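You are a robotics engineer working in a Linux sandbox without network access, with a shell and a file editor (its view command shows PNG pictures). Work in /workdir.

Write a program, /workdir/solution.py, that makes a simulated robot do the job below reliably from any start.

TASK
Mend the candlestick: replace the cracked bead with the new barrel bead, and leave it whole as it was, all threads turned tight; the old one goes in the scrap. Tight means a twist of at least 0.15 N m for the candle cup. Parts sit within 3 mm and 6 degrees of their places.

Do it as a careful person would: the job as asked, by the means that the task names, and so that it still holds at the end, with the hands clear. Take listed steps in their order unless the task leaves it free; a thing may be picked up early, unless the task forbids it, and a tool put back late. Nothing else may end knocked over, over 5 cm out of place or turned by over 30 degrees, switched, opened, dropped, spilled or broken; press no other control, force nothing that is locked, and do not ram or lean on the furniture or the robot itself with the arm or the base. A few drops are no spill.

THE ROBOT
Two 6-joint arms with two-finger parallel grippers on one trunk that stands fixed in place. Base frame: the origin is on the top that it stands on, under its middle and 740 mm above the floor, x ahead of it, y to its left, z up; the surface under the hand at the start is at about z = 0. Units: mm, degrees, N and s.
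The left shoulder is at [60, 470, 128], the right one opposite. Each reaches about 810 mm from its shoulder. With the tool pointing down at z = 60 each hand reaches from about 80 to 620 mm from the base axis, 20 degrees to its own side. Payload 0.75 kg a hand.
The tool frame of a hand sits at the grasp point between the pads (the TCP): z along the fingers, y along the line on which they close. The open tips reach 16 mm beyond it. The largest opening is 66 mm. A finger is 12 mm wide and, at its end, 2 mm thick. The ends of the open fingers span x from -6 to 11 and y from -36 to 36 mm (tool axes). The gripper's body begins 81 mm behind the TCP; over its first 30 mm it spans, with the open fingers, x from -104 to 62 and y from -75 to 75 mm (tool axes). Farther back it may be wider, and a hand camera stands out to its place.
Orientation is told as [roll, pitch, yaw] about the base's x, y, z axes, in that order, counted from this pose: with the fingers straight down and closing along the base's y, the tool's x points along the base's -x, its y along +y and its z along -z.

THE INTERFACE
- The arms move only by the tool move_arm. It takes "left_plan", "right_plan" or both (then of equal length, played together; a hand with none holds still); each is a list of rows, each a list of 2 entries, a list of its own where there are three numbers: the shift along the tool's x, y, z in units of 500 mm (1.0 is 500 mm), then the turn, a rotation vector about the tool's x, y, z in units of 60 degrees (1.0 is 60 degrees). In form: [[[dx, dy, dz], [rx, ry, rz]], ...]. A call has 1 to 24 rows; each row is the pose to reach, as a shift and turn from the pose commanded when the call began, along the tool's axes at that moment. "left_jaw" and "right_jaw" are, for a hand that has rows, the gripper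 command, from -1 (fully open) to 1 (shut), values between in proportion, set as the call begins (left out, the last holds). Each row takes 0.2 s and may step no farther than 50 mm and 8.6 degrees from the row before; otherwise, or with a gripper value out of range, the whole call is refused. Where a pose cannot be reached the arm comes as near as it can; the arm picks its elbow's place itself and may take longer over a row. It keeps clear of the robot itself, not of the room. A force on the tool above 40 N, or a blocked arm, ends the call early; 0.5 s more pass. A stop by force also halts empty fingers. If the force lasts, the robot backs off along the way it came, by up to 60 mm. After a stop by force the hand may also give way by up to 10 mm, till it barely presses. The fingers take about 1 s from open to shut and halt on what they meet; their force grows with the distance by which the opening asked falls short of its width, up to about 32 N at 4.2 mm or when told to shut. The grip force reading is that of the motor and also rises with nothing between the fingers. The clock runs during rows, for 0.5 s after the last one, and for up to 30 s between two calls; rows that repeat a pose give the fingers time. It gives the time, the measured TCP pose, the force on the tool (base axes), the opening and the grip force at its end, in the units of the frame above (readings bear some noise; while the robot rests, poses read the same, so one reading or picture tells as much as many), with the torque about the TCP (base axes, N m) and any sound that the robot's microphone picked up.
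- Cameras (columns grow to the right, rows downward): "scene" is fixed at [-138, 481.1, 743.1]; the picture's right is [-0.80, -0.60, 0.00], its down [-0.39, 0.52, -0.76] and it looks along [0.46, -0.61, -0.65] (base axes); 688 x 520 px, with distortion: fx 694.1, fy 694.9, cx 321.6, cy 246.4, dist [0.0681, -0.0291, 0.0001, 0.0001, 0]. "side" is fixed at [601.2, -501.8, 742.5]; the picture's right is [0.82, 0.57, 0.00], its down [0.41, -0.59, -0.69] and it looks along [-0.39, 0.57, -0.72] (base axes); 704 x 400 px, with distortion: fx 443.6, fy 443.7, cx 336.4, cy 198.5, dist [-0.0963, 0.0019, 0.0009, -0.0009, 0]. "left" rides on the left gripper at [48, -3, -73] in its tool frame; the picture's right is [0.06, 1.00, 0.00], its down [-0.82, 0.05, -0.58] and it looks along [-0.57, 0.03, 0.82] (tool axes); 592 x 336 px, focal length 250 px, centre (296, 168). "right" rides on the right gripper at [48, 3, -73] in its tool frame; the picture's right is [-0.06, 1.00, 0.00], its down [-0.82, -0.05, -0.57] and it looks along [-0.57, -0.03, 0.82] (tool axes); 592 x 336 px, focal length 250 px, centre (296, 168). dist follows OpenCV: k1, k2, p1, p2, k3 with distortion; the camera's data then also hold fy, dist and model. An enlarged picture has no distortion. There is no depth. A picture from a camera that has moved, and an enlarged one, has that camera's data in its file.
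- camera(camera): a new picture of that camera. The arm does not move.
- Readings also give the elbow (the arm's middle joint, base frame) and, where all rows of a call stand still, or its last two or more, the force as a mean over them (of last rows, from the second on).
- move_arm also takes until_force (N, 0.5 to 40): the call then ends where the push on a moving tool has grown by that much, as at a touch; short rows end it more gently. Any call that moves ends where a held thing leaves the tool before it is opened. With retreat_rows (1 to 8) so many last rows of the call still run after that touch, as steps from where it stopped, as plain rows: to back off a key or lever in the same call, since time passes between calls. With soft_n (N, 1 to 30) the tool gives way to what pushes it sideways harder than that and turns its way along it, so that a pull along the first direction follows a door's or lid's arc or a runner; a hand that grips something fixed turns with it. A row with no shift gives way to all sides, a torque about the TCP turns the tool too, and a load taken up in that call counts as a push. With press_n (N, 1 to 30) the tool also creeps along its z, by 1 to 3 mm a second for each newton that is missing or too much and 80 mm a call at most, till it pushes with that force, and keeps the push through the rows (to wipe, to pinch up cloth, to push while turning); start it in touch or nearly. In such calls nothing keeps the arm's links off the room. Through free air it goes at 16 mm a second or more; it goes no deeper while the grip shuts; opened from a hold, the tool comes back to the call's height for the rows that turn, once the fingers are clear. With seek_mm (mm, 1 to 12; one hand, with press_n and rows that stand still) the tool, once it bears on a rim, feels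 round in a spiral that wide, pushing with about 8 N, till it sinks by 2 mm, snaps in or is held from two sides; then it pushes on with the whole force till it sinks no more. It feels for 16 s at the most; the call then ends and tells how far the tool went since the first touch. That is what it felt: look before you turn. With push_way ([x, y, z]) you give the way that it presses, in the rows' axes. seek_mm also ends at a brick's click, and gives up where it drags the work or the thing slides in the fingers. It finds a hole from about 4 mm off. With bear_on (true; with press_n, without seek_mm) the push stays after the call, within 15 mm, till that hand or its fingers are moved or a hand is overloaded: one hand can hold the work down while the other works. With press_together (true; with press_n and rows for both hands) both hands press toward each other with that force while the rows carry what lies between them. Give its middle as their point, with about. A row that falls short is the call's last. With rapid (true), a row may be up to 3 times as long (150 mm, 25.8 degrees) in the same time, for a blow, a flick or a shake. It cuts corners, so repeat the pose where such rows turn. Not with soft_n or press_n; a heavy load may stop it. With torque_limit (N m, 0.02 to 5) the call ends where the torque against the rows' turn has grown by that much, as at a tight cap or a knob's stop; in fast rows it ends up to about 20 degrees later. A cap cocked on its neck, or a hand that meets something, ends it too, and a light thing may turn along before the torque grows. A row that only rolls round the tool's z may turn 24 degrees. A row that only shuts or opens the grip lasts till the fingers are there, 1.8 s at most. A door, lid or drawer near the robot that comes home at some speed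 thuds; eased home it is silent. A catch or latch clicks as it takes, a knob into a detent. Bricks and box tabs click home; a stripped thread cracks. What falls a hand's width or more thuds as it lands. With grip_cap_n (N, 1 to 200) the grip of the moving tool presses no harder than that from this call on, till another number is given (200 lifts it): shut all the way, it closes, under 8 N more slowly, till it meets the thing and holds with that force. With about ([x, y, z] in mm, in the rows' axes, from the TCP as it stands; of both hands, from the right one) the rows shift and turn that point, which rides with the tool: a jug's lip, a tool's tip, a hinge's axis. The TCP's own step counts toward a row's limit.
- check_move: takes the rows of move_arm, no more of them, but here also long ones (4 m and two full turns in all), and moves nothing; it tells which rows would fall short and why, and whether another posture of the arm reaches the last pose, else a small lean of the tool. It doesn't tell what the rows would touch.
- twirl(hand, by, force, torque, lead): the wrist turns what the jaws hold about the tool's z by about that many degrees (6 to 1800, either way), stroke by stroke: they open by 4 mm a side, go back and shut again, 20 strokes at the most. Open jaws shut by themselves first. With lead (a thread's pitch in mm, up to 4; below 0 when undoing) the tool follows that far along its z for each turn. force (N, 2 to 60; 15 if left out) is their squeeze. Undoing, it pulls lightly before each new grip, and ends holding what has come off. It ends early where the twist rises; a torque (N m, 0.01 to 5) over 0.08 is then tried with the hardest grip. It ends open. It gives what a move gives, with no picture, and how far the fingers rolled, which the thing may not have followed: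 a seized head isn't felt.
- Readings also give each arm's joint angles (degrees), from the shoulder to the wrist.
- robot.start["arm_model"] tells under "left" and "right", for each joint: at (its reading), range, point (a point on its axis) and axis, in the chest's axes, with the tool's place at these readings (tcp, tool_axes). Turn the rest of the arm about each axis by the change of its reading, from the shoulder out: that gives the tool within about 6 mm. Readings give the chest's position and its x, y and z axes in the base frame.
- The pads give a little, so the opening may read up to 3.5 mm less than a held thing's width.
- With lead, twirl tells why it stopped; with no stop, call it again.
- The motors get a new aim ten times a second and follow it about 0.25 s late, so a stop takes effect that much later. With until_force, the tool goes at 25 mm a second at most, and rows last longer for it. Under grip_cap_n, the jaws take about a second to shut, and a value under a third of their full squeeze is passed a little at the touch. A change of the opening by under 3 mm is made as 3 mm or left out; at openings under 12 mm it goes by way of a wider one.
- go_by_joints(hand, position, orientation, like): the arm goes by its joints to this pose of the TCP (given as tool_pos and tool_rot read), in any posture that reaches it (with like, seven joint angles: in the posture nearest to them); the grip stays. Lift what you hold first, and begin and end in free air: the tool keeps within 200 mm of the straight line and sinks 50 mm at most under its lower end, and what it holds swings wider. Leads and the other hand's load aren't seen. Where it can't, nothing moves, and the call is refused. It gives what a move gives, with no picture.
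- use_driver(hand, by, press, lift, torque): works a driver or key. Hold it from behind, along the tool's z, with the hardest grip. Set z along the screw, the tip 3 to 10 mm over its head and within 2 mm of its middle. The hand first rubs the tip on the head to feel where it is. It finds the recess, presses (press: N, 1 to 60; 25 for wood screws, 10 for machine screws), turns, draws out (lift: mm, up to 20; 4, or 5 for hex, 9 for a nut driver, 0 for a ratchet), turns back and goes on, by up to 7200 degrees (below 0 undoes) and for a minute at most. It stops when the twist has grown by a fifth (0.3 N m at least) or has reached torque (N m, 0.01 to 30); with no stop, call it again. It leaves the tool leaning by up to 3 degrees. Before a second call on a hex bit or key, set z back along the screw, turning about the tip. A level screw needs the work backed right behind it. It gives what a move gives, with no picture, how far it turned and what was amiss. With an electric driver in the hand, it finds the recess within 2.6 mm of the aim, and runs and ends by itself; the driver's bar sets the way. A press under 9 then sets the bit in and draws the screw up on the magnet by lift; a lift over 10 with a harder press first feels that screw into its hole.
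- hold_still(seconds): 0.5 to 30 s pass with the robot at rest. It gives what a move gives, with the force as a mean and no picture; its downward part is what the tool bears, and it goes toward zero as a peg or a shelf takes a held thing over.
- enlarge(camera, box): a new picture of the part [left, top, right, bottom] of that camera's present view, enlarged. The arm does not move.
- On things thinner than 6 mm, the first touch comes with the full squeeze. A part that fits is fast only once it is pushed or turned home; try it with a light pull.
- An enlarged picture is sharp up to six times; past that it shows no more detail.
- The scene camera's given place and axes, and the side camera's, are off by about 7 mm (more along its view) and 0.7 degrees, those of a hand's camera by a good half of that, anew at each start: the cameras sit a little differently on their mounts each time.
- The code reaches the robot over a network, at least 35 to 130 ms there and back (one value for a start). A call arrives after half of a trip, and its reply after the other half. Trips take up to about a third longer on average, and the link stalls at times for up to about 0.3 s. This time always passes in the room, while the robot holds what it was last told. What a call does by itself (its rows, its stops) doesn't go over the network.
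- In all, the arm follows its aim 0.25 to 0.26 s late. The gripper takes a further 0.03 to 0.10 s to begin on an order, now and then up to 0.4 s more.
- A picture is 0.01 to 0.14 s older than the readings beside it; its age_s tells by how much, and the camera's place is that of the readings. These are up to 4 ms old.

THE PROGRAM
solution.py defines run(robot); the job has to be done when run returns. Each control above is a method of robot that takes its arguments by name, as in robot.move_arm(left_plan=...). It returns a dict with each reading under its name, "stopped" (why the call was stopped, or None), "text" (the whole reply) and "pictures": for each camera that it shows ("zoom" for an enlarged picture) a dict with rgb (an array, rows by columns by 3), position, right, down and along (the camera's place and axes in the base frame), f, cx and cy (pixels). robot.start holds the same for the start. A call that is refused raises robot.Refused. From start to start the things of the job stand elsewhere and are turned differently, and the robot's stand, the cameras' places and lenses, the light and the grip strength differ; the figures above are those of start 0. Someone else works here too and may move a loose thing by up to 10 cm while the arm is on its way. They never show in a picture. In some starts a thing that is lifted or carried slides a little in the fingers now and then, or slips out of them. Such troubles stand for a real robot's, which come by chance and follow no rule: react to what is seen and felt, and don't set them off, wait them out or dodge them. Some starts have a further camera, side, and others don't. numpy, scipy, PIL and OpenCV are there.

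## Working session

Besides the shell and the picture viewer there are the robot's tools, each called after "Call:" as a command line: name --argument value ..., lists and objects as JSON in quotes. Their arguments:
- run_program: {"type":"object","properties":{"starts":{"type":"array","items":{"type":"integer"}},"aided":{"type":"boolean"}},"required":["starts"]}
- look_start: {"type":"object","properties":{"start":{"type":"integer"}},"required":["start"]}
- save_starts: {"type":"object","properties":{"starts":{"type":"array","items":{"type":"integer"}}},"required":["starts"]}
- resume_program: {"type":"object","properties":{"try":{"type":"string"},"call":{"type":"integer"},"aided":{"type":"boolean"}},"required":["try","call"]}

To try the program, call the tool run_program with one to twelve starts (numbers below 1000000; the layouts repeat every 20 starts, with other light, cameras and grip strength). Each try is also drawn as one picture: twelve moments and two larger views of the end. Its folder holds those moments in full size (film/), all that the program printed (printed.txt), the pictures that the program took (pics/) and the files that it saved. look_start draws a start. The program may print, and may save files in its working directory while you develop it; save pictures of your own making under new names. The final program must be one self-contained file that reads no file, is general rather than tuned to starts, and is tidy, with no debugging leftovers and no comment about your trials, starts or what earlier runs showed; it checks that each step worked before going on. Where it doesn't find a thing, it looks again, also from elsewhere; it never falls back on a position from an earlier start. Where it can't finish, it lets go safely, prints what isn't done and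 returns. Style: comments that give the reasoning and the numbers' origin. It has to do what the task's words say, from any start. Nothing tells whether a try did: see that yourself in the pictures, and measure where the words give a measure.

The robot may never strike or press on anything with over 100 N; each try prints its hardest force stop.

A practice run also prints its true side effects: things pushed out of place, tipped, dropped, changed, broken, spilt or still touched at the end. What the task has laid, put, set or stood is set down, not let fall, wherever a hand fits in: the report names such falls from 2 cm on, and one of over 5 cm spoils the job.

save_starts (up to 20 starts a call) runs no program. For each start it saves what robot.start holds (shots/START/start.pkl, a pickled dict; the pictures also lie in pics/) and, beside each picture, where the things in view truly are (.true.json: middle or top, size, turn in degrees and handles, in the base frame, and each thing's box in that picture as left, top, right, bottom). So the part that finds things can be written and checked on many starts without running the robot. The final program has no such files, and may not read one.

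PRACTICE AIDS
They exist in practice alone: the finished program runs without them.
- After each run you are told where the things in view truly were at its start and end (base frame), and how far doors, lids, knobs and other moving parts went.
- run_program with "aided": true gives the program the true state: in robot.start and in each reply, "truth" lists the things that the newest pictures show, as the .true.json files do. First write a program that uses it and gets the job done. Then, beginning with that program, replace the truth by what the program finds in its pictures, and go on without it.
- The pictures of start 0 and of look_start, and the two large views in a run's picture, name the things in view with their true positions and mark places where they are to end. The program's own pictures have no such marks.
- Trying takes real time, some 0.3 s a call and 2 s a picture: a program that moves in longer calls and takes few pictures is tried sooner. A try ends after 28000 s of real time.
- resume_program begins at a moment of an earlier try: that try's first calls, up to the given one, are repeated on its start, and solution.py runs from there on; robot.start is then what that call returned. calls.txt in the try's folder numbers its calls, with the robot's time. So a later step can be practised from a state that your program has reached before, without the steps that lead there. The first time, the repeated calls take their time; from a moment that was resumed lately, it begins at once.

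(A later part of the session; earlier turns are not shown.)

```bash
cd /workdir && wc -l src/*.py && cat mk.sh && cat src/a_geom.py
```

```text
  256 src/a_geom.py
  334 src/b_vision.py
   58 src/b_wplan.py
  287 src/c_arm.py
  300 src/d_bench.py
   96 src/dev.py
  450 src/e_job.py
    1 src/exp.py
 1782 total
#!/bin/bash
# ./mk.sh [RUN CALL] [STOP]
cd /workdir; cat src/[a-e]_*.py src/dev.py src/exp.py > solution.py
if [ -n "$2" ]; then echo "RESUME=('$1',$2)" >> solution.py; else echo "RESUME=None" >> solution.py; fi
echo "STOP='$STOP'" >> solution.py
echo "EXTRA=dict($EXTRA)" >> solution.py
python3 -m py_compile solution.py
import cv2
import numpy as np

UP = np.array([0.0, 0.0, 1.0])
DEG = np.pi / 180


class Trouble(Exception):
    """A step could not be done, nor put right."""


class Setback(Exception):
    """A step went wrong in a way that a fresh look and another try may put right."""


# ---------------------------------------------------------------- geometry

def norm(v):
    return np.linalg.norm(v, axis=-1)


def unit(v):
    return v / (norm(v)[..., None] + 1e-12)


def ramp(x, zero, one):
    return np.clip((x - zero) / (one - zero), 0, 1)


def rotation(vector):
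    return cv2.Rodrigues(np.asarray(vector, float))[0]


def rotvec(matrix):
    return cv2.Rodrigues(np.ascontiguousarray(matrix))[0].ravel()


def squared_up(axes):
    """The rotation nearest to three rounded axes."""
    u, _, vt = np.linalg.svd(np.array(axes, float).T)
    return u @ vt


def angle(a, b):
    return np.arccos(np.clip(unit(a) @ unit(b), -1, 1)) / DEG


def heading(v):
    return np.arctan2(v[1], v[0]) / DEG


def level(azimuth):
    return np.array([np.cos(azimuth * DEG), np.sin(azimuth * DEG), 0.0])


def from_rpy(roll, pitch, yaw):
    """Tool axes, as columns, from the interface's three angles."""
    return (rotation([0, 0, yaw * DEG]) @ rotation([0, pitch * DEG, 0])
            @ rotation([roll * DEG, 0, 0]) @ np.diag([-1.0, 1.0, -1.0]))


def to_rpy(tool):
    m = tool @ np.diag([-1.0, 1.0, -1.0])
    return [np.arctan2(m[2, 1], m[2, 2]) / DEG, -np.arcsin(m[2, 0]) / DEG, np.arctan2(m[1, 0], m[0, 0]) / DEG]


def turn_between(a, b):
    """The least rotation that takes direction a to b."""
    return rotation(unit(np.cross(a, b)) * angle(a, b) * DEG)


def hand_axes(azimuth, lean):
    """Fingers down, leaning forward along an azimuth; the jaws close level."""
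    return from_rpy(0, -lean, azimuth)


def turns_about(point, axes=np.eye(3)):
    """Twists (turn, shift at the origin) of unit turns about lines through a point."""
    return np.vstack([axes, np.cross(point, axes.T).T])


def shifts_along(axes=np.eye(3)):
    return np.vstack([np.zeros((3, 3)), axes])


# ---------------------------------------------------------------- the parts

def rounded(radius, end_radius, height, power):
    """Profile of a bead with flat ends: power 2 gives a ball, power 1 a barrel."""
    t = np.linspace(-1, 1, 11)
    r = (radius ** power - (radius ** power - end_radius ** power) * t * t) ** (1 / power)
    return np.c_[r, (t + 1) * height / 2]


# Every part is turned about its bore. Each is given as convex pieces: a colour
# and a profile of (radius, height above the part's underside) in mm, measured
# from the parts' outlines in enlarged pictures.
SHAPES = {
    'foot': [('brass', [(56.1, 0), (56.1, 7.4), (50.5, 11.3), (14, 22)])],
    'green': [('green', rounded(20.2, 12.9, 32, 2))],
    'spacer': [('brass', [(11.5, 0), (13.35, 1.8), (13.35, 10.2), (11.5, 12)])],
    'barrel': [('blue', rounded(18.0, 12.6, 30, 1))],
    'orange': [('orange', rounded(17.0, 10.4, 27, 2))],
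    'purple': [('purple', [(8.75, 0), (14.5, 6), (14.5, 14), (8.75, 20)])],
    'pan': [('brass', [(10, 0), (24.9, 2.9), (27.8, 5.1), (27.8, 14)])],
    'cup': [('brass', [(8.9, 0), (8.9, 11)]),
            ('brass', [(8.9, 11), (14.4, 15), (14.4, 35.7)]),
            ('brass', [(14.4, 35.7), (15.9, 38.4), (15.9, 40)])],
    'rod': [('steel', [(3, 0), (3, 175), (2, 176)])],
}
RING = np.array([level(a) for a in np.arange(0, 360, 6)])


class Piece:
    """A convex solid of revolution, set at a height on its body's axis."""

    def __init__(self, colour, profile, height):
        self.colour = colour
        self.r, self.z = (np.array(profile, float) + [0, height]).T
        self.points = (self.r[:, None, None] * RING + self.z[:, None, None] * UP).reshape(-1, 3)
        # A sparser cloud, some 8 mm apart, for keeping clear of it.
        heights = np.linspace(self.z[0], self.z[-1], int((self.z[-1] - self.z[0]) / 7) + 2)
        self.skin = np.vstack([r * RING[::int(np.clip(75 / r, 2, 15))] + z * UP
                               for r, z in zip(np.interp(heights, self.z, self.r), heights)])

    def contains(self, local):
        radius = np.interp(local[..., 2], self.z, self.r, left=0, right=0)
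        return local[..., 0] ** 2 + local[..., 1] ** 2 < radius ** 2


# ---------------------------------------------------------------- what is believed

class Belief:
    """One Gaussian over all that is unsure: the arms' and cameras' errors and the things' places."""

    def __init__(self):
        self.x, self.cov = np.zeros(0), np.zeros((0, 0))

    def add(self, sigma):
        slots = len(self.x) + np.arange(len(sigma))
        self.x = np.pad(self.x, (0, len(sigma)))
        self.cov = np.pad(self.cov, (0, len(sigma)))
        self.reset(slots, 0, sigma)
        return slots

    def reset(self, slots, value, sigma):
        self.x[slots] = value
        self.cov[slots, :] = 0
        self.cov[:, slots] = 0
        self.cov[slots, slots] = np.square(sigma)

    def widen(self, slots, sigma):
        self.cov[slots, slots] += np.square(sigma)

    def spread(self, slots, twists):
        """Twists that belong to some slots, as columns of the whole state."""
        out = np.zeros((6, len(self.x)))
        out[:, slots] = twists
        return out


class Body:
    """A thing turned about its z axis. It rests in the room, or rides in a hand or on another body."""

    def __init__(self, belief, name, shapes):
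        self.belief, self.name = belief, name
        self.slots = belief.add(np.ones(6))
        self.pieces = [Piece(colour, profile, height) for shape, height in shapes for colour, profile in SHAPES[shape]]
        self.skin = np.vstack([piece.skin for piece in self.pieces])
        self.height = max(piece.z[-1] for piece in self.pieces)
        self.radius = max(piece.r.max() for piece in self.pieces)
        self.axes, self.holder, self.known = np.eye(3), None, False

    def put(self, base, sigma, tilt, axes=np.eye(3), holder=None):
        """Starts afresh from a pose in the room; the sigmas are in mm and degrees."""
        self.set_pose(base, axes, holder)
        self.belief.reset(self.slots, self.belief.x[self.slots], np.r_[np.full(3, tilt * DEG), np.ones(3) * sigma])

    def set_pose(self, base, axes, holder):
        middle = base + axes[:, 2] * self.height / 2
        if holder:
            origin, frame = holder.pose()
            middle, axes = frame.T @ (middle - origin), frame.T @ axes
        self.axes, self.holder, self.known = axes, holder, True
        self.belief.x[self.slots] = np.r_[0, 0, 0, middle]

    def hand_over(self, holder):
        """Changes what it rides with, keeping all that is known of its pose."""
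        before = self.twists()
        self.set_pose(*self.pose(), holder)
        after = self.twists()
        own = after[:, self.slots].copy()
        after[:, self.slots] = 0
        change = np.eye(len(self.belief.x))
        change[self.slots] = np.linalg.solve(own, before - after)
        self.belief.cov = change @ self.belief.cov @ change.T

    def stand_at(self, z):
        """It has settled upright on a level."""
        self.axes = np.eye(3)
        self.belief.reset(self.slots[[0, 1, 2, 5]], [0, 0, 0, z + self.height / 2], [0.02 * DEG] * 3 + [0.05])

    def unsettle(self, sigma, tilt=0.0):
        self.belief.widen(self.slots, np.r_[np.full(3, tilt * DEG), np.ones(3) * sigma])

    def pose(self):
        """The middle of the underside and the axes, in the room."""
        x = self.belief.x[self.slots]
        axes = rotation(x[:3]) @ self.axes
        base = x[3:] - axes[:, 2] * self.height / 2
        if self.holder:
            origin, frame = self.holder.pose()
            return origin + frame @ base, frame @ axes
        return base, axes

    def at(self, height=0.0):
        base, axes = self.pose()
        return base + height * axes[:, 2]

    def axis(self):
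        return self.pose()[1][:, 2]

    def cloud(self):
        base, axes = self.pose()
        return base + self.skin @ axes.T

    def twists(self):
        frame = self.holder.pose()[1] if self.holder else np.eye(3)
        own = np.hstack([turns_about(self.at(self.height / 2), frame), shifts_along(frame)])
        return self.belief.spread(self.slots, own) + (self.holder.twists() if self.holder else 0)


# ---------------------------------------------------------------- the hand's shape

# Least and greatest corners, in tool axes, of the fingers' rail, the bracket,
# the wrist and the camera: the interface's spans, split up by the hand's pictures.
HAND_BOXES = np.array([[(-30, -75, -111), (34, 75, -81)], [(-104, -38, -140), (34, 38, -81)],
                       [(-36, -42, -240), (36, 42, -111)], [(30, -22, -111), (66, 22, -62)]], float)
FINGER_TIP = 16.0


def hand_distance(points, opening, boxes=HAND_BOXES):
    """How far points (tool axes) are from the hand. Each finger is a wedge."""
    back, out = FINGER_TIP - points[..., 2], abs(points[..., 1]) - opening / 2
    distance = np.max([-back, back - 97, -out, 0.92 * (out - np.clip(2 + 0.42 * back, 2, 25)),
                       0.93 * (abs(points[..., 0] - 2.5) - np.clip(8.5 + 0.36 * back, 8.5, 28))], 0)
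    for low, high in boxes:
        distance = np.minimum(distance, norm(np.maximum(np.maximum(low - points, points - high), 0)))
    return distance


def hand_corners(opening):
    boxes = [(box[i, 0], box[j, 1], box[k, 2]) for box in HAND_BOXES for i, j, k in np.ndindex(2, 2, 2)]
    fingers = [(2.5 + i * half, j * (opening / 2 + thick), z)
               for half, thick, z in ((28, 25, -38), (8.5, 2, FINGER_TIP)) for i in (-1, 1) for j in (-1, 1)]
    return np.array(boxes + fingers)
```

```bash
cd /workdir && cat src/c_arm.py
```

```text
# ---------------------------------------------------------------- the arms

JOINTS = [0, 1, 3, 4, 5, 6]        # the interface lists a seventh, which is locked
FULL_OPENING = 66.0


class Arm:
    """One arm: where it truly is, and how to make it go where it should."""

    def __init__(self, robot, belief, name):
        self.robot, self.belief, self.name = robot, belief, name
        self.side = 1 if name == 'left' else -1
        model, start = robot.start['arm_model'][name], robot.start
        chest, chest_axes = np.array(start['chest position']), squared_up(start['chest axes'])
        self.zero = np.array(model['at'])[JOINTS] * DEG
        self.limits = np.array(model['range'])[JOINTS] * DEG
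        self.pivots = chest + np.array(model['point'])[JOINTS] @ chest_axes.T
        self.hinges = unit(np.array(model['axis'])[JOINTS] @ chest_axes.T)
        self.zero_pose = chest + chest_axes @ model['tcp'], chest_axes @ squared_up(model['tool_axes'])
        self.shoulder = self.pivots[1]
        # The hand's camera in tool axes, as the interface gives it.
        self.lens = np.array([47.7, -2.85 * self.side, -73.1])
        self.lens_axes = squared_up([[0.06 * self.side, 0.9982, 0], [-0.8165, 0.049 * self.side, -0.5752],
                                     [-0.574, 0.0345 * self.side, 0.818]])
        # Why the readings are off: the joints' zeros (most at the wrist), bending
        # under weight, how the arm stands, how the camera sits, and a small
        # remainder that is new at every pose.
        self.offsets = belief.add(np.array([1, 0.7, 0.7, 3, 2.5, 2]) * DEG)
        self.bending = belief.add(np.array([0.02, 0.25, 0.4, 1, 1, 0.02]) * DEG)
        self.stand = belief.add([0.5 * DEG] * 3 + [3] * 3)
        self.mount = belief.add([0.45 * DEG] * 3 + [6] * 3)
        self.remainder = belief.add([0.08 * DEG] * 3 + [0.3] * 3)
        # Why a joint rests off its command (degrees): sag per unit of load, half
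        # the width of its friction band, that band's growth with the arm's reach,
        # and a drifting rest. These starting values are refined at every move.
        self.lag = np.array([[0, 0.28, 0, 0], [0.44, 0.02, 0.31, 0], [0.38, 0.16, 0.17, 0],
                             [1.3, 0.15, 0, 0], [0.8, 0.17, 0, 0], [0, 0.2, 0, 0]]) * DEG
        self.lag_cov = np.tile(np.diag(np.array([0.05, 0.06, 0.03, 0.3]) * DEG) ** 2, (6, 1, 1))
        self.q, self.bias, self.way = self.zero.copy(), np.zeros(6), np.zeros(6)
        self.jaw, self.other, self.pose_key = -1.0, None, None
        self.read(start)
        self.command = self.command_for(self.q, self.way)

    # -- kinematics

    def chain(self, q):
        """TCP, tool axes, and each joint's point and axis, at these joint angles."""
        turn, shift, pivots, hinges = np.eye(3), np.zeros(3), np.empty((6, 3)), np.empty((6, 3))
        for j in range(6):
            pivots[j], hinges[j] = turn @ self.pivots[j] + shift, turn @ self.hinges[j]
            turn = turn @ rotation(self.hinges[j] * (q[j] - self.zero[j]))
            shift = pivots[j] - turn @ self.pivots[j]
        return turn @ self.zero_pose[0] + shift, turn @ self.zero_pose[1], pivots, hinges

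    def solve(self, tcp, tool, q):
        """Joint angles near q that give a pose, and by how many mm they miss it."""
        q = q.copy()
        for _ in range(40):
            at, axes, pivots, hinges = self.chain(q)
            miss = np.r_[tcp - at, 200 * rotvec(tool @ axes.T)]
            if norm(miss) < 0.01:
                break
            jacobian = np.vstack([np.cross(hinges, at - pivots).T, 200 * hinges.T])
            step = np.linalg.solve(jacobian.T @ jacobian + 4 * np.eye(6), jacobian.T @ miss)
            q += step * min(1, 0.3 / abs(step).max())
        return q, norm(miss)

    def weight_on(self, q):
        """The arm's own weight on each joint, in units of a 300 mm lever."""
        tcp, _, pivots, hinges = self.chain(q)
        lever = np.cross(UP, hinges)
        return sum(share * ((point - pivots) * lever).sum(1) * (np.arange(6) <= last)
                   for point, share, last in ((pivots[2], 0.3, 1), (pivots[4], 0.7, 2), (tcp, 0.7, 4))) / -300

    def true_chain(self, q):
        x = self.belief.x
        tcp, tool, pivots, hinges = self.chain(q + x[self.offsets] + x[self.bending] * self.weight_on(q))
        turn = rotation(x[self.stand[:3]])
        shift = self.shoulder + x[self.stand[3:]] - turn @ self.shoulder
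        return turn @ tcp + shift, turn @ tool, pivots @ turn.T + shift, hinges @ turn.T

    def readings_for(self, tcp, tool, near):
        """The joint readings at which the hand truly has this pose, and by how much they miss."""
        x = self.belief.x
        turn = rotation(x[self.stand[:3]])
        q, miss = self.solve(self.shoulder + turn.T @ (tcp - self.shoulder - x[self.stand[3:]]),
                             turn.T @ tool, near + x[self.offsets])
        return q - x[self.offsets] - x[self.bending] * self.weight_on(q - x[self.offsets]), miss

    def posture(self, tcp, tool):
        """Readings for a pose, elbow up and wrist bent down; None if it is out of easy reach."""
        bearing = heading(tcp - 150 * tool[:, 2] - self.shoulder)
        roll = (heading(np.cross(tool[:, 1], UP)) - bearing + 180) % 360 - 180
        q, miss = self.readings_for(tcp, tool, np.array([-self.side * bearing, 0, 85, 0, 60, -self.side * roll]) * DEG)
        return q if miss < 0.5 and self.easy(q) else None

    def easy(self, q):
        """Off the joints' stops, and neither elbow nor wrist straight, where the arm loses a freedom."""
        return ((q > self.limits[:, 0] + 4 * DEG).all() and (q < self.limits[:, 1] - 4 * DEG).all()
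                and q[2] > 22 * DEG and q[4] > 12 * DEG and abs(q[3]) < 100 * DEG)

    def pose(self):
        """The true TCP and tool axes, as far as is known."""
        key = self.q.tobytes() + self.belief.x[self.offsets[0]:self.remainder[-1] + 1].tobytes()
        if key != self.pose_key:
            tcp, tool, _, _ = self.true_chain(self.q)
            x = self.belief.x[self.remainder]
            self.pose_key, self.pose_now = key, (tcp + x[3:], rotation(x[:3]) @ tool)
        return self.pose_now

    def twists(self):
        """How the tool's pose depends on the belief."""
        tcp, _, pivots, hinges = self.true_chain(self.q)
        joints = np.vstack([hinges.T, np.cross(pivots, hinges).T])
        return self.belief.spread(
            np.r_[self.offsets, self.bending, self.stand, self.remainder],
            np.hstack([joints, joints * self.weight_on(self.q), turns_about(self.shoulder), shifts_along(),
                       turns_about(tcp), shifts_along()]))

    def camera_pose(self, view=None):
        tcp, tool = self.pose()
        x = self.belief.x[self.mount]
        return tcp + tool @ (self.lens + x[3:]), tool @ rotation(x[:3]) @ self.lens_axes

    def camera_twists(self, view):
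        tool = self.pose()[1]
        return self.twists() + self.belief.spread(self.mount, np.hstack([turns_about(view.place, tool), shifts_along(tool)]))

    # -- readings

    def read(self, reply):
        self.reply, self.opening = reply, reply[self.name + '_grip_width']
        told = self.solve(np.array(reply[self.name + '_tool_pos']), from_rpy(*reply[self.name + '_tool_rot']),
                          np.array(reply[self.name + '_joint angles'])[JOINTS] * DEG)[0]
        if abs(told + self.bias - self.q).max() > 0.5 * DEG:
            self.belief.reset(self.remainder, 0, [0.08 * DEG] * 3 + [0.3] * 3)
            self.belief.widen(self.offsets, 0.01 * DEG)
        self.q = told + self.bias

    def read_view(self, view):
        """A picture carries the camera's place, which is a fresher reading of the arm."""
        tool = view.given_axes @ self.lens_axes.T
        q = self.solve(view.given_place - tool @ self.lens, tool, self.q)[0]
        note('reread', self, q)
        self.q, self.bias = q, self.bias + 0.25 * (q - self.q)

    def twist(self):
        """Torque (N m) about the vertical; above zero when turning clockwise is resisted."""
        return self.reply[self.name + '_ft_torque'][2]

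    # -- moving

    def lag_terms(self, q, way):
        weight = self.weight_on(q)
        return np.c_[weight, -way, -way * abs(weight[1]), np.ones(6)]

    def command_for(self, q, way):
        """The command at which the joints come to rest at q, each arriving the given way (-1, 0, 1)."""
        return q - (self.lag * self.lag_terms(q, way)).sum(1)

    def learn_lag(self):
        terms = self.lag_terms(self.q, self.way)
        self.lag_cov[:, 3, 3] += (0.04 * DEG) ** 2
        for j in np.flatnonzero(self.way):
            spread = self.lag_cov[j] @ terms[j]
            gain = spread / (terms[j] @ spread + (0.1 * DEG) ** 2)
            self.lag[j] += gain * (self.q[j] - self.command[j] - self.lag[j] @ terms[j])
            self.lag_cov[j] -= np.outer(gain, spread)

    def take_reply(self, reply):
        self.read(reply)
        self.other.read(reply)
        note('move', self, reply)

    def anchor(self):
        """Rows count from the commanded pose, which isn't told at the start or after a stop: sets it outright."""
        self.way = np.zeros(6)
        self.command = self.command_for(self.q, self.way)
        tcp, tool = self.chain(self.command)[:2]
        try:
            self.take_reply(self.robot.go_by_joints(hand=self.name, position=tcp.tolist(), orientation=to_rpy(tool),
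                                                    like=np.insert(self.command / DEG, 2, 0).tolist()))
        except self.robot.Refused:
            self.lag_cov[:, 3, 3] += (0.5 * DEG) ** 2

    def send(self, commands, **options):
        """Plays commanded joint angles as rows. Tells whether all of them ran."""
        for first in range(0, len(commands), 24):
            tcp, tool = self.chain(self.command)[:2]
            rows = []
            for q in commands[first:first + 24]:
                at, axes = self.chain(q)[:2]
                rows.append([(tool.T @ (at - tcp) / 500).tolist(), (rotvec(tool.T @ axes) / (60 * DEG)).tolist()])
            reply = self.robot.move_arm(**{self.name + '_plan': rows, self.name + '_jaw': self.jaw}, **options)
            self.command = q
            self.take_reply(reply)
            if reply['stopped'] or 'short by' in reply['text']:
                self.anchor()
                if 'torque_limit' in options and 'torque' in (reply['stopped'] or ''):
                    return False
                raise Setback('the %s arm was stopped: %s' % (self.name, reply['stopped'] or 'out of reach'))
        return True

    def follow(self, path, free=True):
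        """Goes through joint readings, one a row, leading each joint by its friction band."""
        commands, last = [], self.q
        for q in path:
            moves = abs(q - last) > 0.06 * DEG
            self.way = np.where(moves, np.sign(q - last), self.way)
            last = np.where(moves, q, last)
            commands.append(self.command_for(q, self.way))
        self.send(self.paced(commands + commands[-1:]))
        if free:
            self.learn_lag()

    def paced(self, commands):
        """Splits steps that would pass a row's limits of 50 mm and 8.6 degrees."""
        out, last = [], self.command
        for q in commands:
            (a, a_axes), (b, b_axes) = self.chain(last)[:2], self.chain(q)[:2]
            count = int(max(norm(b - a) / 44, norm(rotvec(a_axes.T @ b_axes)) / (7.5 * DEG))) + 1
            out += [last + (q - last) * k / count for k in range(1, count + 1)]
            last = q
        return out

    def swing(self, postures):
        """Goes through postures by the joints, easing in and out of each so as not to cut corners."""
        path = []
        for a, b in zip([self.q] + postures, postures):
            count = int(max(norm(self.chain(b)[0] - self.chain(a)[0]) / 30, abs(b - a).max() / (5.5 * DEG))) + 2
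            t = np.arange(1, count + 1) / count
            path += [a + (b - a) * k for k in 0.3 * t + 0.7 * t * t * (3 - 2 * t)]
        self.follow(path)

    def glide(self, tcp, tool, step=10, free=True):
        """Goes along a straight line, slowing at the end so as not to overshoot."""
        at, axes = self.pose()
        remainder = at - self.true_chain(self.q)[0]
        turn = rotvec(tool @ axes.T)
        length, left = max(norm(tcp - at), 120 * norm(turn)), [0.0, 1.0]
        while left[-1] < length:
            left.append(left[-1] + min(step, left[-1] + 1))
        path = [self.q]
        for t in 1 - np.array(left[-2::-1]) / left[-1]:
            q, miss = self.readings_for(at + t * (tcp - at) - remainder, rotation(t * turn) @ axes, path[-1])
            if miss > 0.5:
                raise Setback('the %s arm cannot reach that far' % self.name)
            path.append(q)
        self.follow(path[1:], free)

    def shift(self, by, **options):
        tcp, tool = self.pose()
        self.glide(tcp + by, tool, **options)

    def settle(self, tcp, tool, within, tries=3):
        """Goes to a pose and corrects it until it is met within so many mm, sideways; height may be twice as far off."""
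        for _ in range(tries):
            self.glide(tcp, tool)
            if norm((self.pose()[0] - tcp) * [1, 1, 0.5]) < within:
                break

    def relax(self, q=None):
        """Sets each command in the middle of its friction band, so that the arm neither creeps nor pushes."""
        self.way = np.zeros(6)
        self.send(self.paced([self.command_for(self.q if q is None else q, self.way)]))

    def press_down(self, depth):
        """Aims some mm below what the hand rests on; the soft arm then presses with about 1.3 N a mm."""
        tcp, tool = self.true_chain(self.q)[:2]
        self.relax(self.readings_for(tcp - depth * UP, tool, self.q)[0])

    def roll_to(self, angle, step=23.0, **options):
        """Turns the last joint alone to an angle in degrees; such rows may step 24 degrees."""
        goal = np.r_[self.command[:5], angle * DEG]
        count = int(abs(goal[5] - self.command[5]) / (step * DEG)) + 1
        return self.send([self.command + (goal - self.command) * min(k / count, 1) for k in range(1, count + 2)], **options)

    def open_to(self, opening):
        """Sets the opening for the next move."""
        self.jaw = float(np.clip(1 - 2 * opening / FULL_OPENING, -1, 1))

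    def set_jaws(self, opening):
        """Opens or shuts the jaws where the hand stands."""
        self.open_to(opening)
        self.send([self.command])
```

```bash
cd /workdir && cat src/d_bench.py
```

```text
# ---------------------------------------------------------------- the bench

ROD_TOP = 176.0
PAD_MIDDLE = 2.5                   # tool x midway across the fingertips, which span -6 to 11 mm
BOARD_TOP, TRAY_FLOOR = 6.0, 4.0
HOVER = 42.0                       # how far back along the fingers a hand looks before it takes a part


class Part(Body):
    """A part that goes on the rod, and how a hand holds it."""

    def __init__(self, belief, name, shape, seat, grip_height, grip_depth, leans):
        super().__init__(belief, name, [(shape, 0)])
        self.seat, self.grip_height, self.leans, self.width = seat, grip_height, leans, 2 * self.radius
        self.grip_point = np.array([PAD_MIDDLE, 0, grip_depth])
        self.colour = self.pieces[0].colour
        self.hover = HOVER if leans[0] else 25


class Bench:
    """Both arms, the cameras and what stands on the table: looking at it and moving among it."""

    def __init__(self, robot):
        self.robot, self.belief = robot, Belief()
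        self.left, self.right = self.arms = [Arm(robot, self.belief, name) for name in ('left', 'right')]
        self.left.other, self.right.other = self.right, self.left
        self.fixed = [FixedCamera(self.belief, name) for name in ('scene', 'side') if name in robot.start['pictures']]
        self.frames = {camera: View(robot.start['pictures'][camera.name], camera) for camera in self.fixed + self.arms}
        # What lies under the cracked bead stays on the rod and counts as the stick.
        self.stick = Body(self.belief, 'candlestick', [('foot', 0), ('rod', 0), ('green', 30), ('spacer', 62)])
        # Seats are heights on the stick. Each grip keeps the fingertips a millimetre
        # or more above whatever the part rests on. The barrel sits so low that the
        # hand must lean, or the rod's tip would meet its body.
        self.cup = Part(self.belief, 'candle cup', 'cup', 168, 32, 0, [0])
        self.upper_parts = [Part(self.belief, 'drip pan', 'pan', 163, 9.5, 10.5, [15, 25, 33]),
                            Part(self.belief, 'purple bead', 'purple', 143, 10, 9, [15, 25, 33]),
                            Part(self.belief, 'orange bead', 'orange', 116, 13.5, 6, [15, 25, 33]),
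                            Part(self.belief, 'spacer', 'spacer', 104, 6.5, 12, [15, 25, 33])]
        self.old_bead, self.new_bead = (Part(self.belief, name, 'barrel', 74, 15, 7.5, [23, 30, 37])
                                        for name in ('cracked bead', 'new bead'))
        self.cup.grip_point[0] = 0     # on the wrist's axis, so that rolling turns it in place
        self.parts = [self.cup, *self.upper_parts, self.old_bead, self.new_bead]
        self.board, self.tray = Rectangle('board', (240, 200), BOARD_TOP, 1), Rectangle('scrap tray', (110, 90), 22, 2)
        self.bare = np.zeros(PLAN.shape[:2])

    def bodies(self):
        return [body for body in [self.stick] + self.parts if body.known]

    def riders(self, holder):
        return [body for body in self.bodies() if body.holder is holder]

    def ground(self, point):
        """The height of what a thing at this place rests on."""
        for rectangle, z in ((self.tray, TRAY_FLOOR), (self.board, BOARD_TOP)):
            if rectangle.middle is not None and rectangle.beyond(point) < 0:
                return z
        return 0.0

    # -- looking

    def picture(self, camera, points=None, margin=10):
        """A picture, enlarged to some points and a margin in mm if they are given."""
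        if points is None:
            picture = self.robot.camera(camera=camera.name)['pictures'][camera.name]
        else:
            frame = self.frames[camera].refresh()
            uv, pad = frame.pixel(points), 4 + margin * frame.f / max(frame.depth(points).mean(), 50)
            low = np.clip(uv.min(0) - pad, 0, frame.size - 40)
            high = np.clip(uv.max(0) + pad, low + 40, frame.size)
            picture = self.robot.enlarge(camera=camera.name, box=[int(v) for v in (*low, *high)])['pictures']['zoom']
        view = View(picture, camera)
        if camera in self.arms:
            camera.read_view(view)
        return view.refresh()

    def close_ups(self, wanted, cameras, margin=10):
        points = np.vstack([body.cloud() for owner in wanted for body in [owner] + self.riders(owner)])
        return [self.picture(camera, points, margin) for camera in cameras]

    def fit(self, views, wanted, **limits):
        return fit(self.belief, views, wanted, self.bodies(), self.arms, **limits)

    def look(self, wanted, cameras, margin=10):
        """Measures bodies where they are expected, then allowing for a shift. Tells whether they were there."""
        views = self.close_ups(wanted, cameras, margin)
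        if self.fit(views, wanted):
            return True
        for body in wanted:
            if body.holder in self.arms:
                body.unsettle([6, 0.3, 6], 8)
            elif body.holder is None:
                body.unsettle([6, 6, 0])
        return bool(self.fit(views, wanted, least=0.45))

    def viewpoint(self, arm, target, turn, lean, distance):
        """A posture from which a hand's camera sees a point, as near to the wished one as reach allows."""
        bearing = heading(target - arm.shoulder)
        for more_lean, more_distance, share in ((0, 0, 1), (10, 0, 1), (10, 30, 0.7), (20, 40, 0.6), (-10, 0, 1),
                                                (25, 80, 0.4), (10, 120, 0.3), (30, 140, 0), (-20, -40, 0.5)):
            tool = hand_axes(bearing + turn * share, min(lean + more_lean, 42))
            q = arm.posture(target - tool @ (arm.lens_axes[:, 2] * (distance + more_distance) + arm.lens), tool)
            if q is not None and self.clearance(arm, q, self.obstacles(arm), FULL_OPENING) > 25:
                return q
        return None

    # -- keeping clear

    def obstacles(self, arm, without=()):
        """Points on all that an arm must keep clear of, the other arm and the trunk's foot included."""
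        without = [arm, *self.riders(arm), *without]
        clouds = [body.cloud() for body in self.bodies() if body not in without and body.holder not in without]
        clouds += [55 * RING[::5] + z * UP for z in (30, 70)]
        if arm.other not in without:
            tcp, tool, pivots, _ = arm.other.true_chain(arm.other.q)
            clouds.append(tcp + hand_corners(FULL_OPENING) @ tool.T)
            clouds.append((np.linspace([pivots[2], pivots[4]], [pivots[4], tcp], 7)[:, :, None] + 35 * RING[::10]).reshape(-1, 3))
        if self.tray.middle is not None:
            clouds.append(self.tray.rim())
        return np.vstack(clouds)

    def front(self):
        """The x up to which the table is known to be free: just past the job's own things."""
        clouds = [rectangle.rim() for rectangle in (self.board, self.tray) if rectangle.middle is not None]
        clouds += [body.cloud() for body in self.bodies() if body.holder is None]
        return np.vstack(clouds)[:, 0].max() + 15 if self.board.middle is not None else np.inf

    def clearance(self, arm, q, obstacles, opening, at_work=False):
        """The least gap (mm) between an arm in a posture, with what it holds, and all else.

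        At work, the fingertips and what they hold are meant to be down on the table.
        """
        tcp, tool, pivots, _ = arm.true_chain(q)
        corners = tcp + hand_corners(opening) @ tool.T
        near = obstacles[norm(obstacles - tcp) < 330]
        forearm = np.linspace(pivots[2], pivots[4], 9)
        # The leaflet stands somewhere past the front, and leans away by 20 degrees or more.
        gaps = [hand_distance((near - tcp) @ tool, opening), norm(obstacles[::3, None] - forearm).ravel() - 40,
                self.free_to + 0.35 * corners[:, 2] - corners[:, 0], corners[:-4 if at_work else None, 2] - BOARD_TOP]
        at, axes = arm.pose()
        for body in [] if at_work else self.riders(arm):
            base, frame = body.pose()
            base, frame = tcp + tool @ axes.T @ (base - at), tool @ axes.T @ frame
            local = (near - base) @ frame
            gaps.append(np.max([norm(local[:, :2]) - body.radius, -local[:, 2], local[:, 2] - body.height], 0))
            gaps.append((base + body.skin @ frame.T)[:, 2] - BOARD_TOP)
        return np.concatenate(gaps).min()

    def travel(self, arm, goal):
        """Takes an arm to a posture by the simplest route that keeps 20 mm clear of things, or nearly."""
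        if abs(goal - arm.q).max() < 1.5 * DEG:
            return
        obstacles, opening = self.obstacles(arm), max(arm.opening, (1 - arm.jaw) * FULL_OPENING / 2)
        ends = [(arm.true_chain(q)[0], self.clearance(arm, q, obstacles, opening)) for q in (arm.q, goal)]

        def moved(q, by):
            tcp, tool = arm.true_chain(q)[:2]
            q, miss = arm.readings_for(tcp + by, tool, q)
            return q if miss < 0.5 and arm.easy(q) else None

        def raised(q, rise):
            return moved(q, rise * unit(UP - arm.true_chain(q)[1][:, 2]))

        def spare(route):
            gaps = []
            for a, b in zip([arm.q] + route, route):
                count = int(max(norm(arm.chain(a)[0] - arm.chain(b)[0]) / 15, abs(a - b).max() / (4 * DEG))) + 2
                for q in np.linspace(a, b, count)[1:]:
                    # Close to either end, the gap that the end itself has will do.
                    tcp = arm.true_chain(q)[0]
                    need = min(20, *(gap - 2 + 0.2 * norm(tcp - end) for end, gap in ends))
                    gaps.append(self.clearance(arm, q, obstacles, opening) - need)
            return min(gaps)

        def routes():
            yield []
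            # The higher end first steps out level, towards the lower one.
            (high, top), (_, low) = sorted(zip((arm.q, goal), (tcp for tcp, _ in ends)), key=lambda end: -end[1][2])
            for share in (0.4, 0.7, 1):
                yield [moved(high, share * (low - top) * [1, 1, 0])]
            for rise in (40, 90, 160, 240):
                a, b = raised(arm.q, rise), raised(goal, rise)
                yield from ([b], [a], [a, b])
            for rise in (0, 40, 90):
                yield [raised(arm.q, rise), arm.rest, raised(goal, rise)]

        best = -12, None
        for route in routes():
            if all(q is not None for q in route):
                best = max(best, (spare(route + [goal]), route), key=lambda option: option[0])
                if best[0] >= 0:
                    break
        if best[1] is None:
            raise Setback('no clear way for the %s arm' % arm.name)
        note('route', arm.name, len(best[1]), round(best[0], 1), [int(gap) for _, gap in ends])
        arm.swing(best[1] + [goal])

    def rest(self, arm):
        self.travel(arm, arm.rest)

    def make_room(self, arm, point):
        """Sends the other arm away if it is near where this one is to work."""
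        if norm((arm.other.pose()[0] - point)[:2]) < 330:
            self.rest(arm.other)

    def watch_rod(self):
        """Sets the left hand where its camera sees the rod from the side."""
        q = self.viewpoint(self.left, self.stick.at(135), 0, 36, 310)
        if q is not None and abs(q - self.left.q).max() > 4 * DEG:
            self.travel(self.left, q)
            self.left.relax()

    # -- finding things

    def overviews(self):
        """Yields pictures from all cameras; each time the hands look from somewhere else."""
        for x, y, turn in ((None,) * 3, (200, 130, 25), (150, 400, -35), (330, 250, 50)):
            for arm in self.arms:
                if not self.riders(arm):
                    q = arm.rest if x is None else arm.posture(np.array([x, y * arm.side, 300.0]), hand_axes(-turn * arm.side, 0))
                    if q is not None:
                        self.travel(arm, q)
            yield [self.picture(camera) for camera in self.fixed + self.arms]

    def find_stick(self, views):
        """Looks for the green bead, and tries whether the whole stick stands there."""
        for view in views:
            for place in blobs(view, 'green', 46, 20)[:4]:
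                if 100 < place[0] < 560 and abs(place[1]) < 420:
                    self.stick.put(place * [1, 1, 0], [20, 20, 0.01], 0.02)
                    if self.fit(self.close_ups([self.stick], [view.camera], 35), [self.stick], least=0.45):
                        return True
        return False

    def find_part(self, part, views):
        """Looks for a part by its colour, and tries each place that no other thing explains."""
        others = [body.cloud() for body in self.bodies() if body is not part]
        for view in views:
            for place in blobs(view, part.colour, part.height / 2, part.radius)[:6]:
                ray = unit(place - view.place)
                if (place[0] > self.free_to + 20 or min(norm(place - arm.shoulder) for arm in self.arms) > 700
                        or any(norm(np.cross(cloud - place, ray)).min() < 8 for cloud in others)):
                    continue
                part.put(place * [1, 1, 0] + self.ground(place) * UP, [10, 10, 0.05], 0.02)
                if self.fit(self.close_ups([part], [view.camera], 25), [part], least=0.55):
                    return True
        part.known = False
        return False

    def find(self, thing):
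        for views in self.overviews():
            if thing in (self.board, self.tray):
                found = thing.find(views)
            else:
                found = self.find_stick(views) if thing is self.stick else self.find_part(thing, views[::-1])
            if found:
                return
        raise Trouble('the %s was not found' % thing.name)

    def calibrate(self, arm, viewpoints):
        """Learns an arm's errors by viewing the stick from several sides, and its camera's from the fingertips."""
        fingers = False
        for turn, lean, distance in viewpoints:
            q = self.viewpoint(arm, self.stick.at(110), turn, lean, distance)
            if q is None:
                continue
            self.travel(arm, q)
            if not fingers:
                tcp, tool = arm.pose()
                fingers = fit_fingers(self.belief, self.picture(arm, tcp + np.array([[5, 40, 5], [5, -40, 5]]) @ tool.T, 18))
            doubt = np.sqrt(self.belief.cov[arm.offsets[4], arm.offsets[4]]) / DEG
            if not self.look([self.stick], [arm], 12 + 12 * doubt):
                self.find(self.stick)
        self.rest(arm)

    def survey(self):
        """Finds the stick, learns the arms' errors on it, and then finds the board, the tray and the new bead."""
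        self.free_to = np.inf
        for arm in self.arms:
            arm.rest = arm.posture(np.array([190, 300 * arm.side, 280.0]), hand_axes(-30 * arm.side, 5))
            arm.anchor()
        self.stick.put(np.zeros(3), 1, 1)
        for part in self.parts[:-1]:
            part.put(part.seat * UP, 0.2, 0.2, holder=self.stick)
        if not self.find_stick([self.frames[camera] for camera in self.fixed]):
            self.find(self.stick)
        self.rest(self.left)
        self.calibrate(self.right, ((0, 0, 300), (-60, 5, 270), (-30, 35, 220), (30, 35, 220), (60, 5, 270)))
        self.calibrate(self.left, ((0, 10, 320), (50, 10, 280), (-40, 30, 260)))
        views = next(self.overviews())
        self.fit([view for view in views if view.camera in self.fixed], [self.stick])
        self.bare = np.max([plan_view(view, 0)[0] for view in views], 0)
        for rectangle in (self.board, self.tray):
            if not rectangle.find(views):
                self.find(rectangle)
        self.free_to = self.front()
        if not self.find_part(self.new_bead, views[::-1]):
            self.find(self.new_bead)
        self.free_to, self.surveyed = self.front(), True
```

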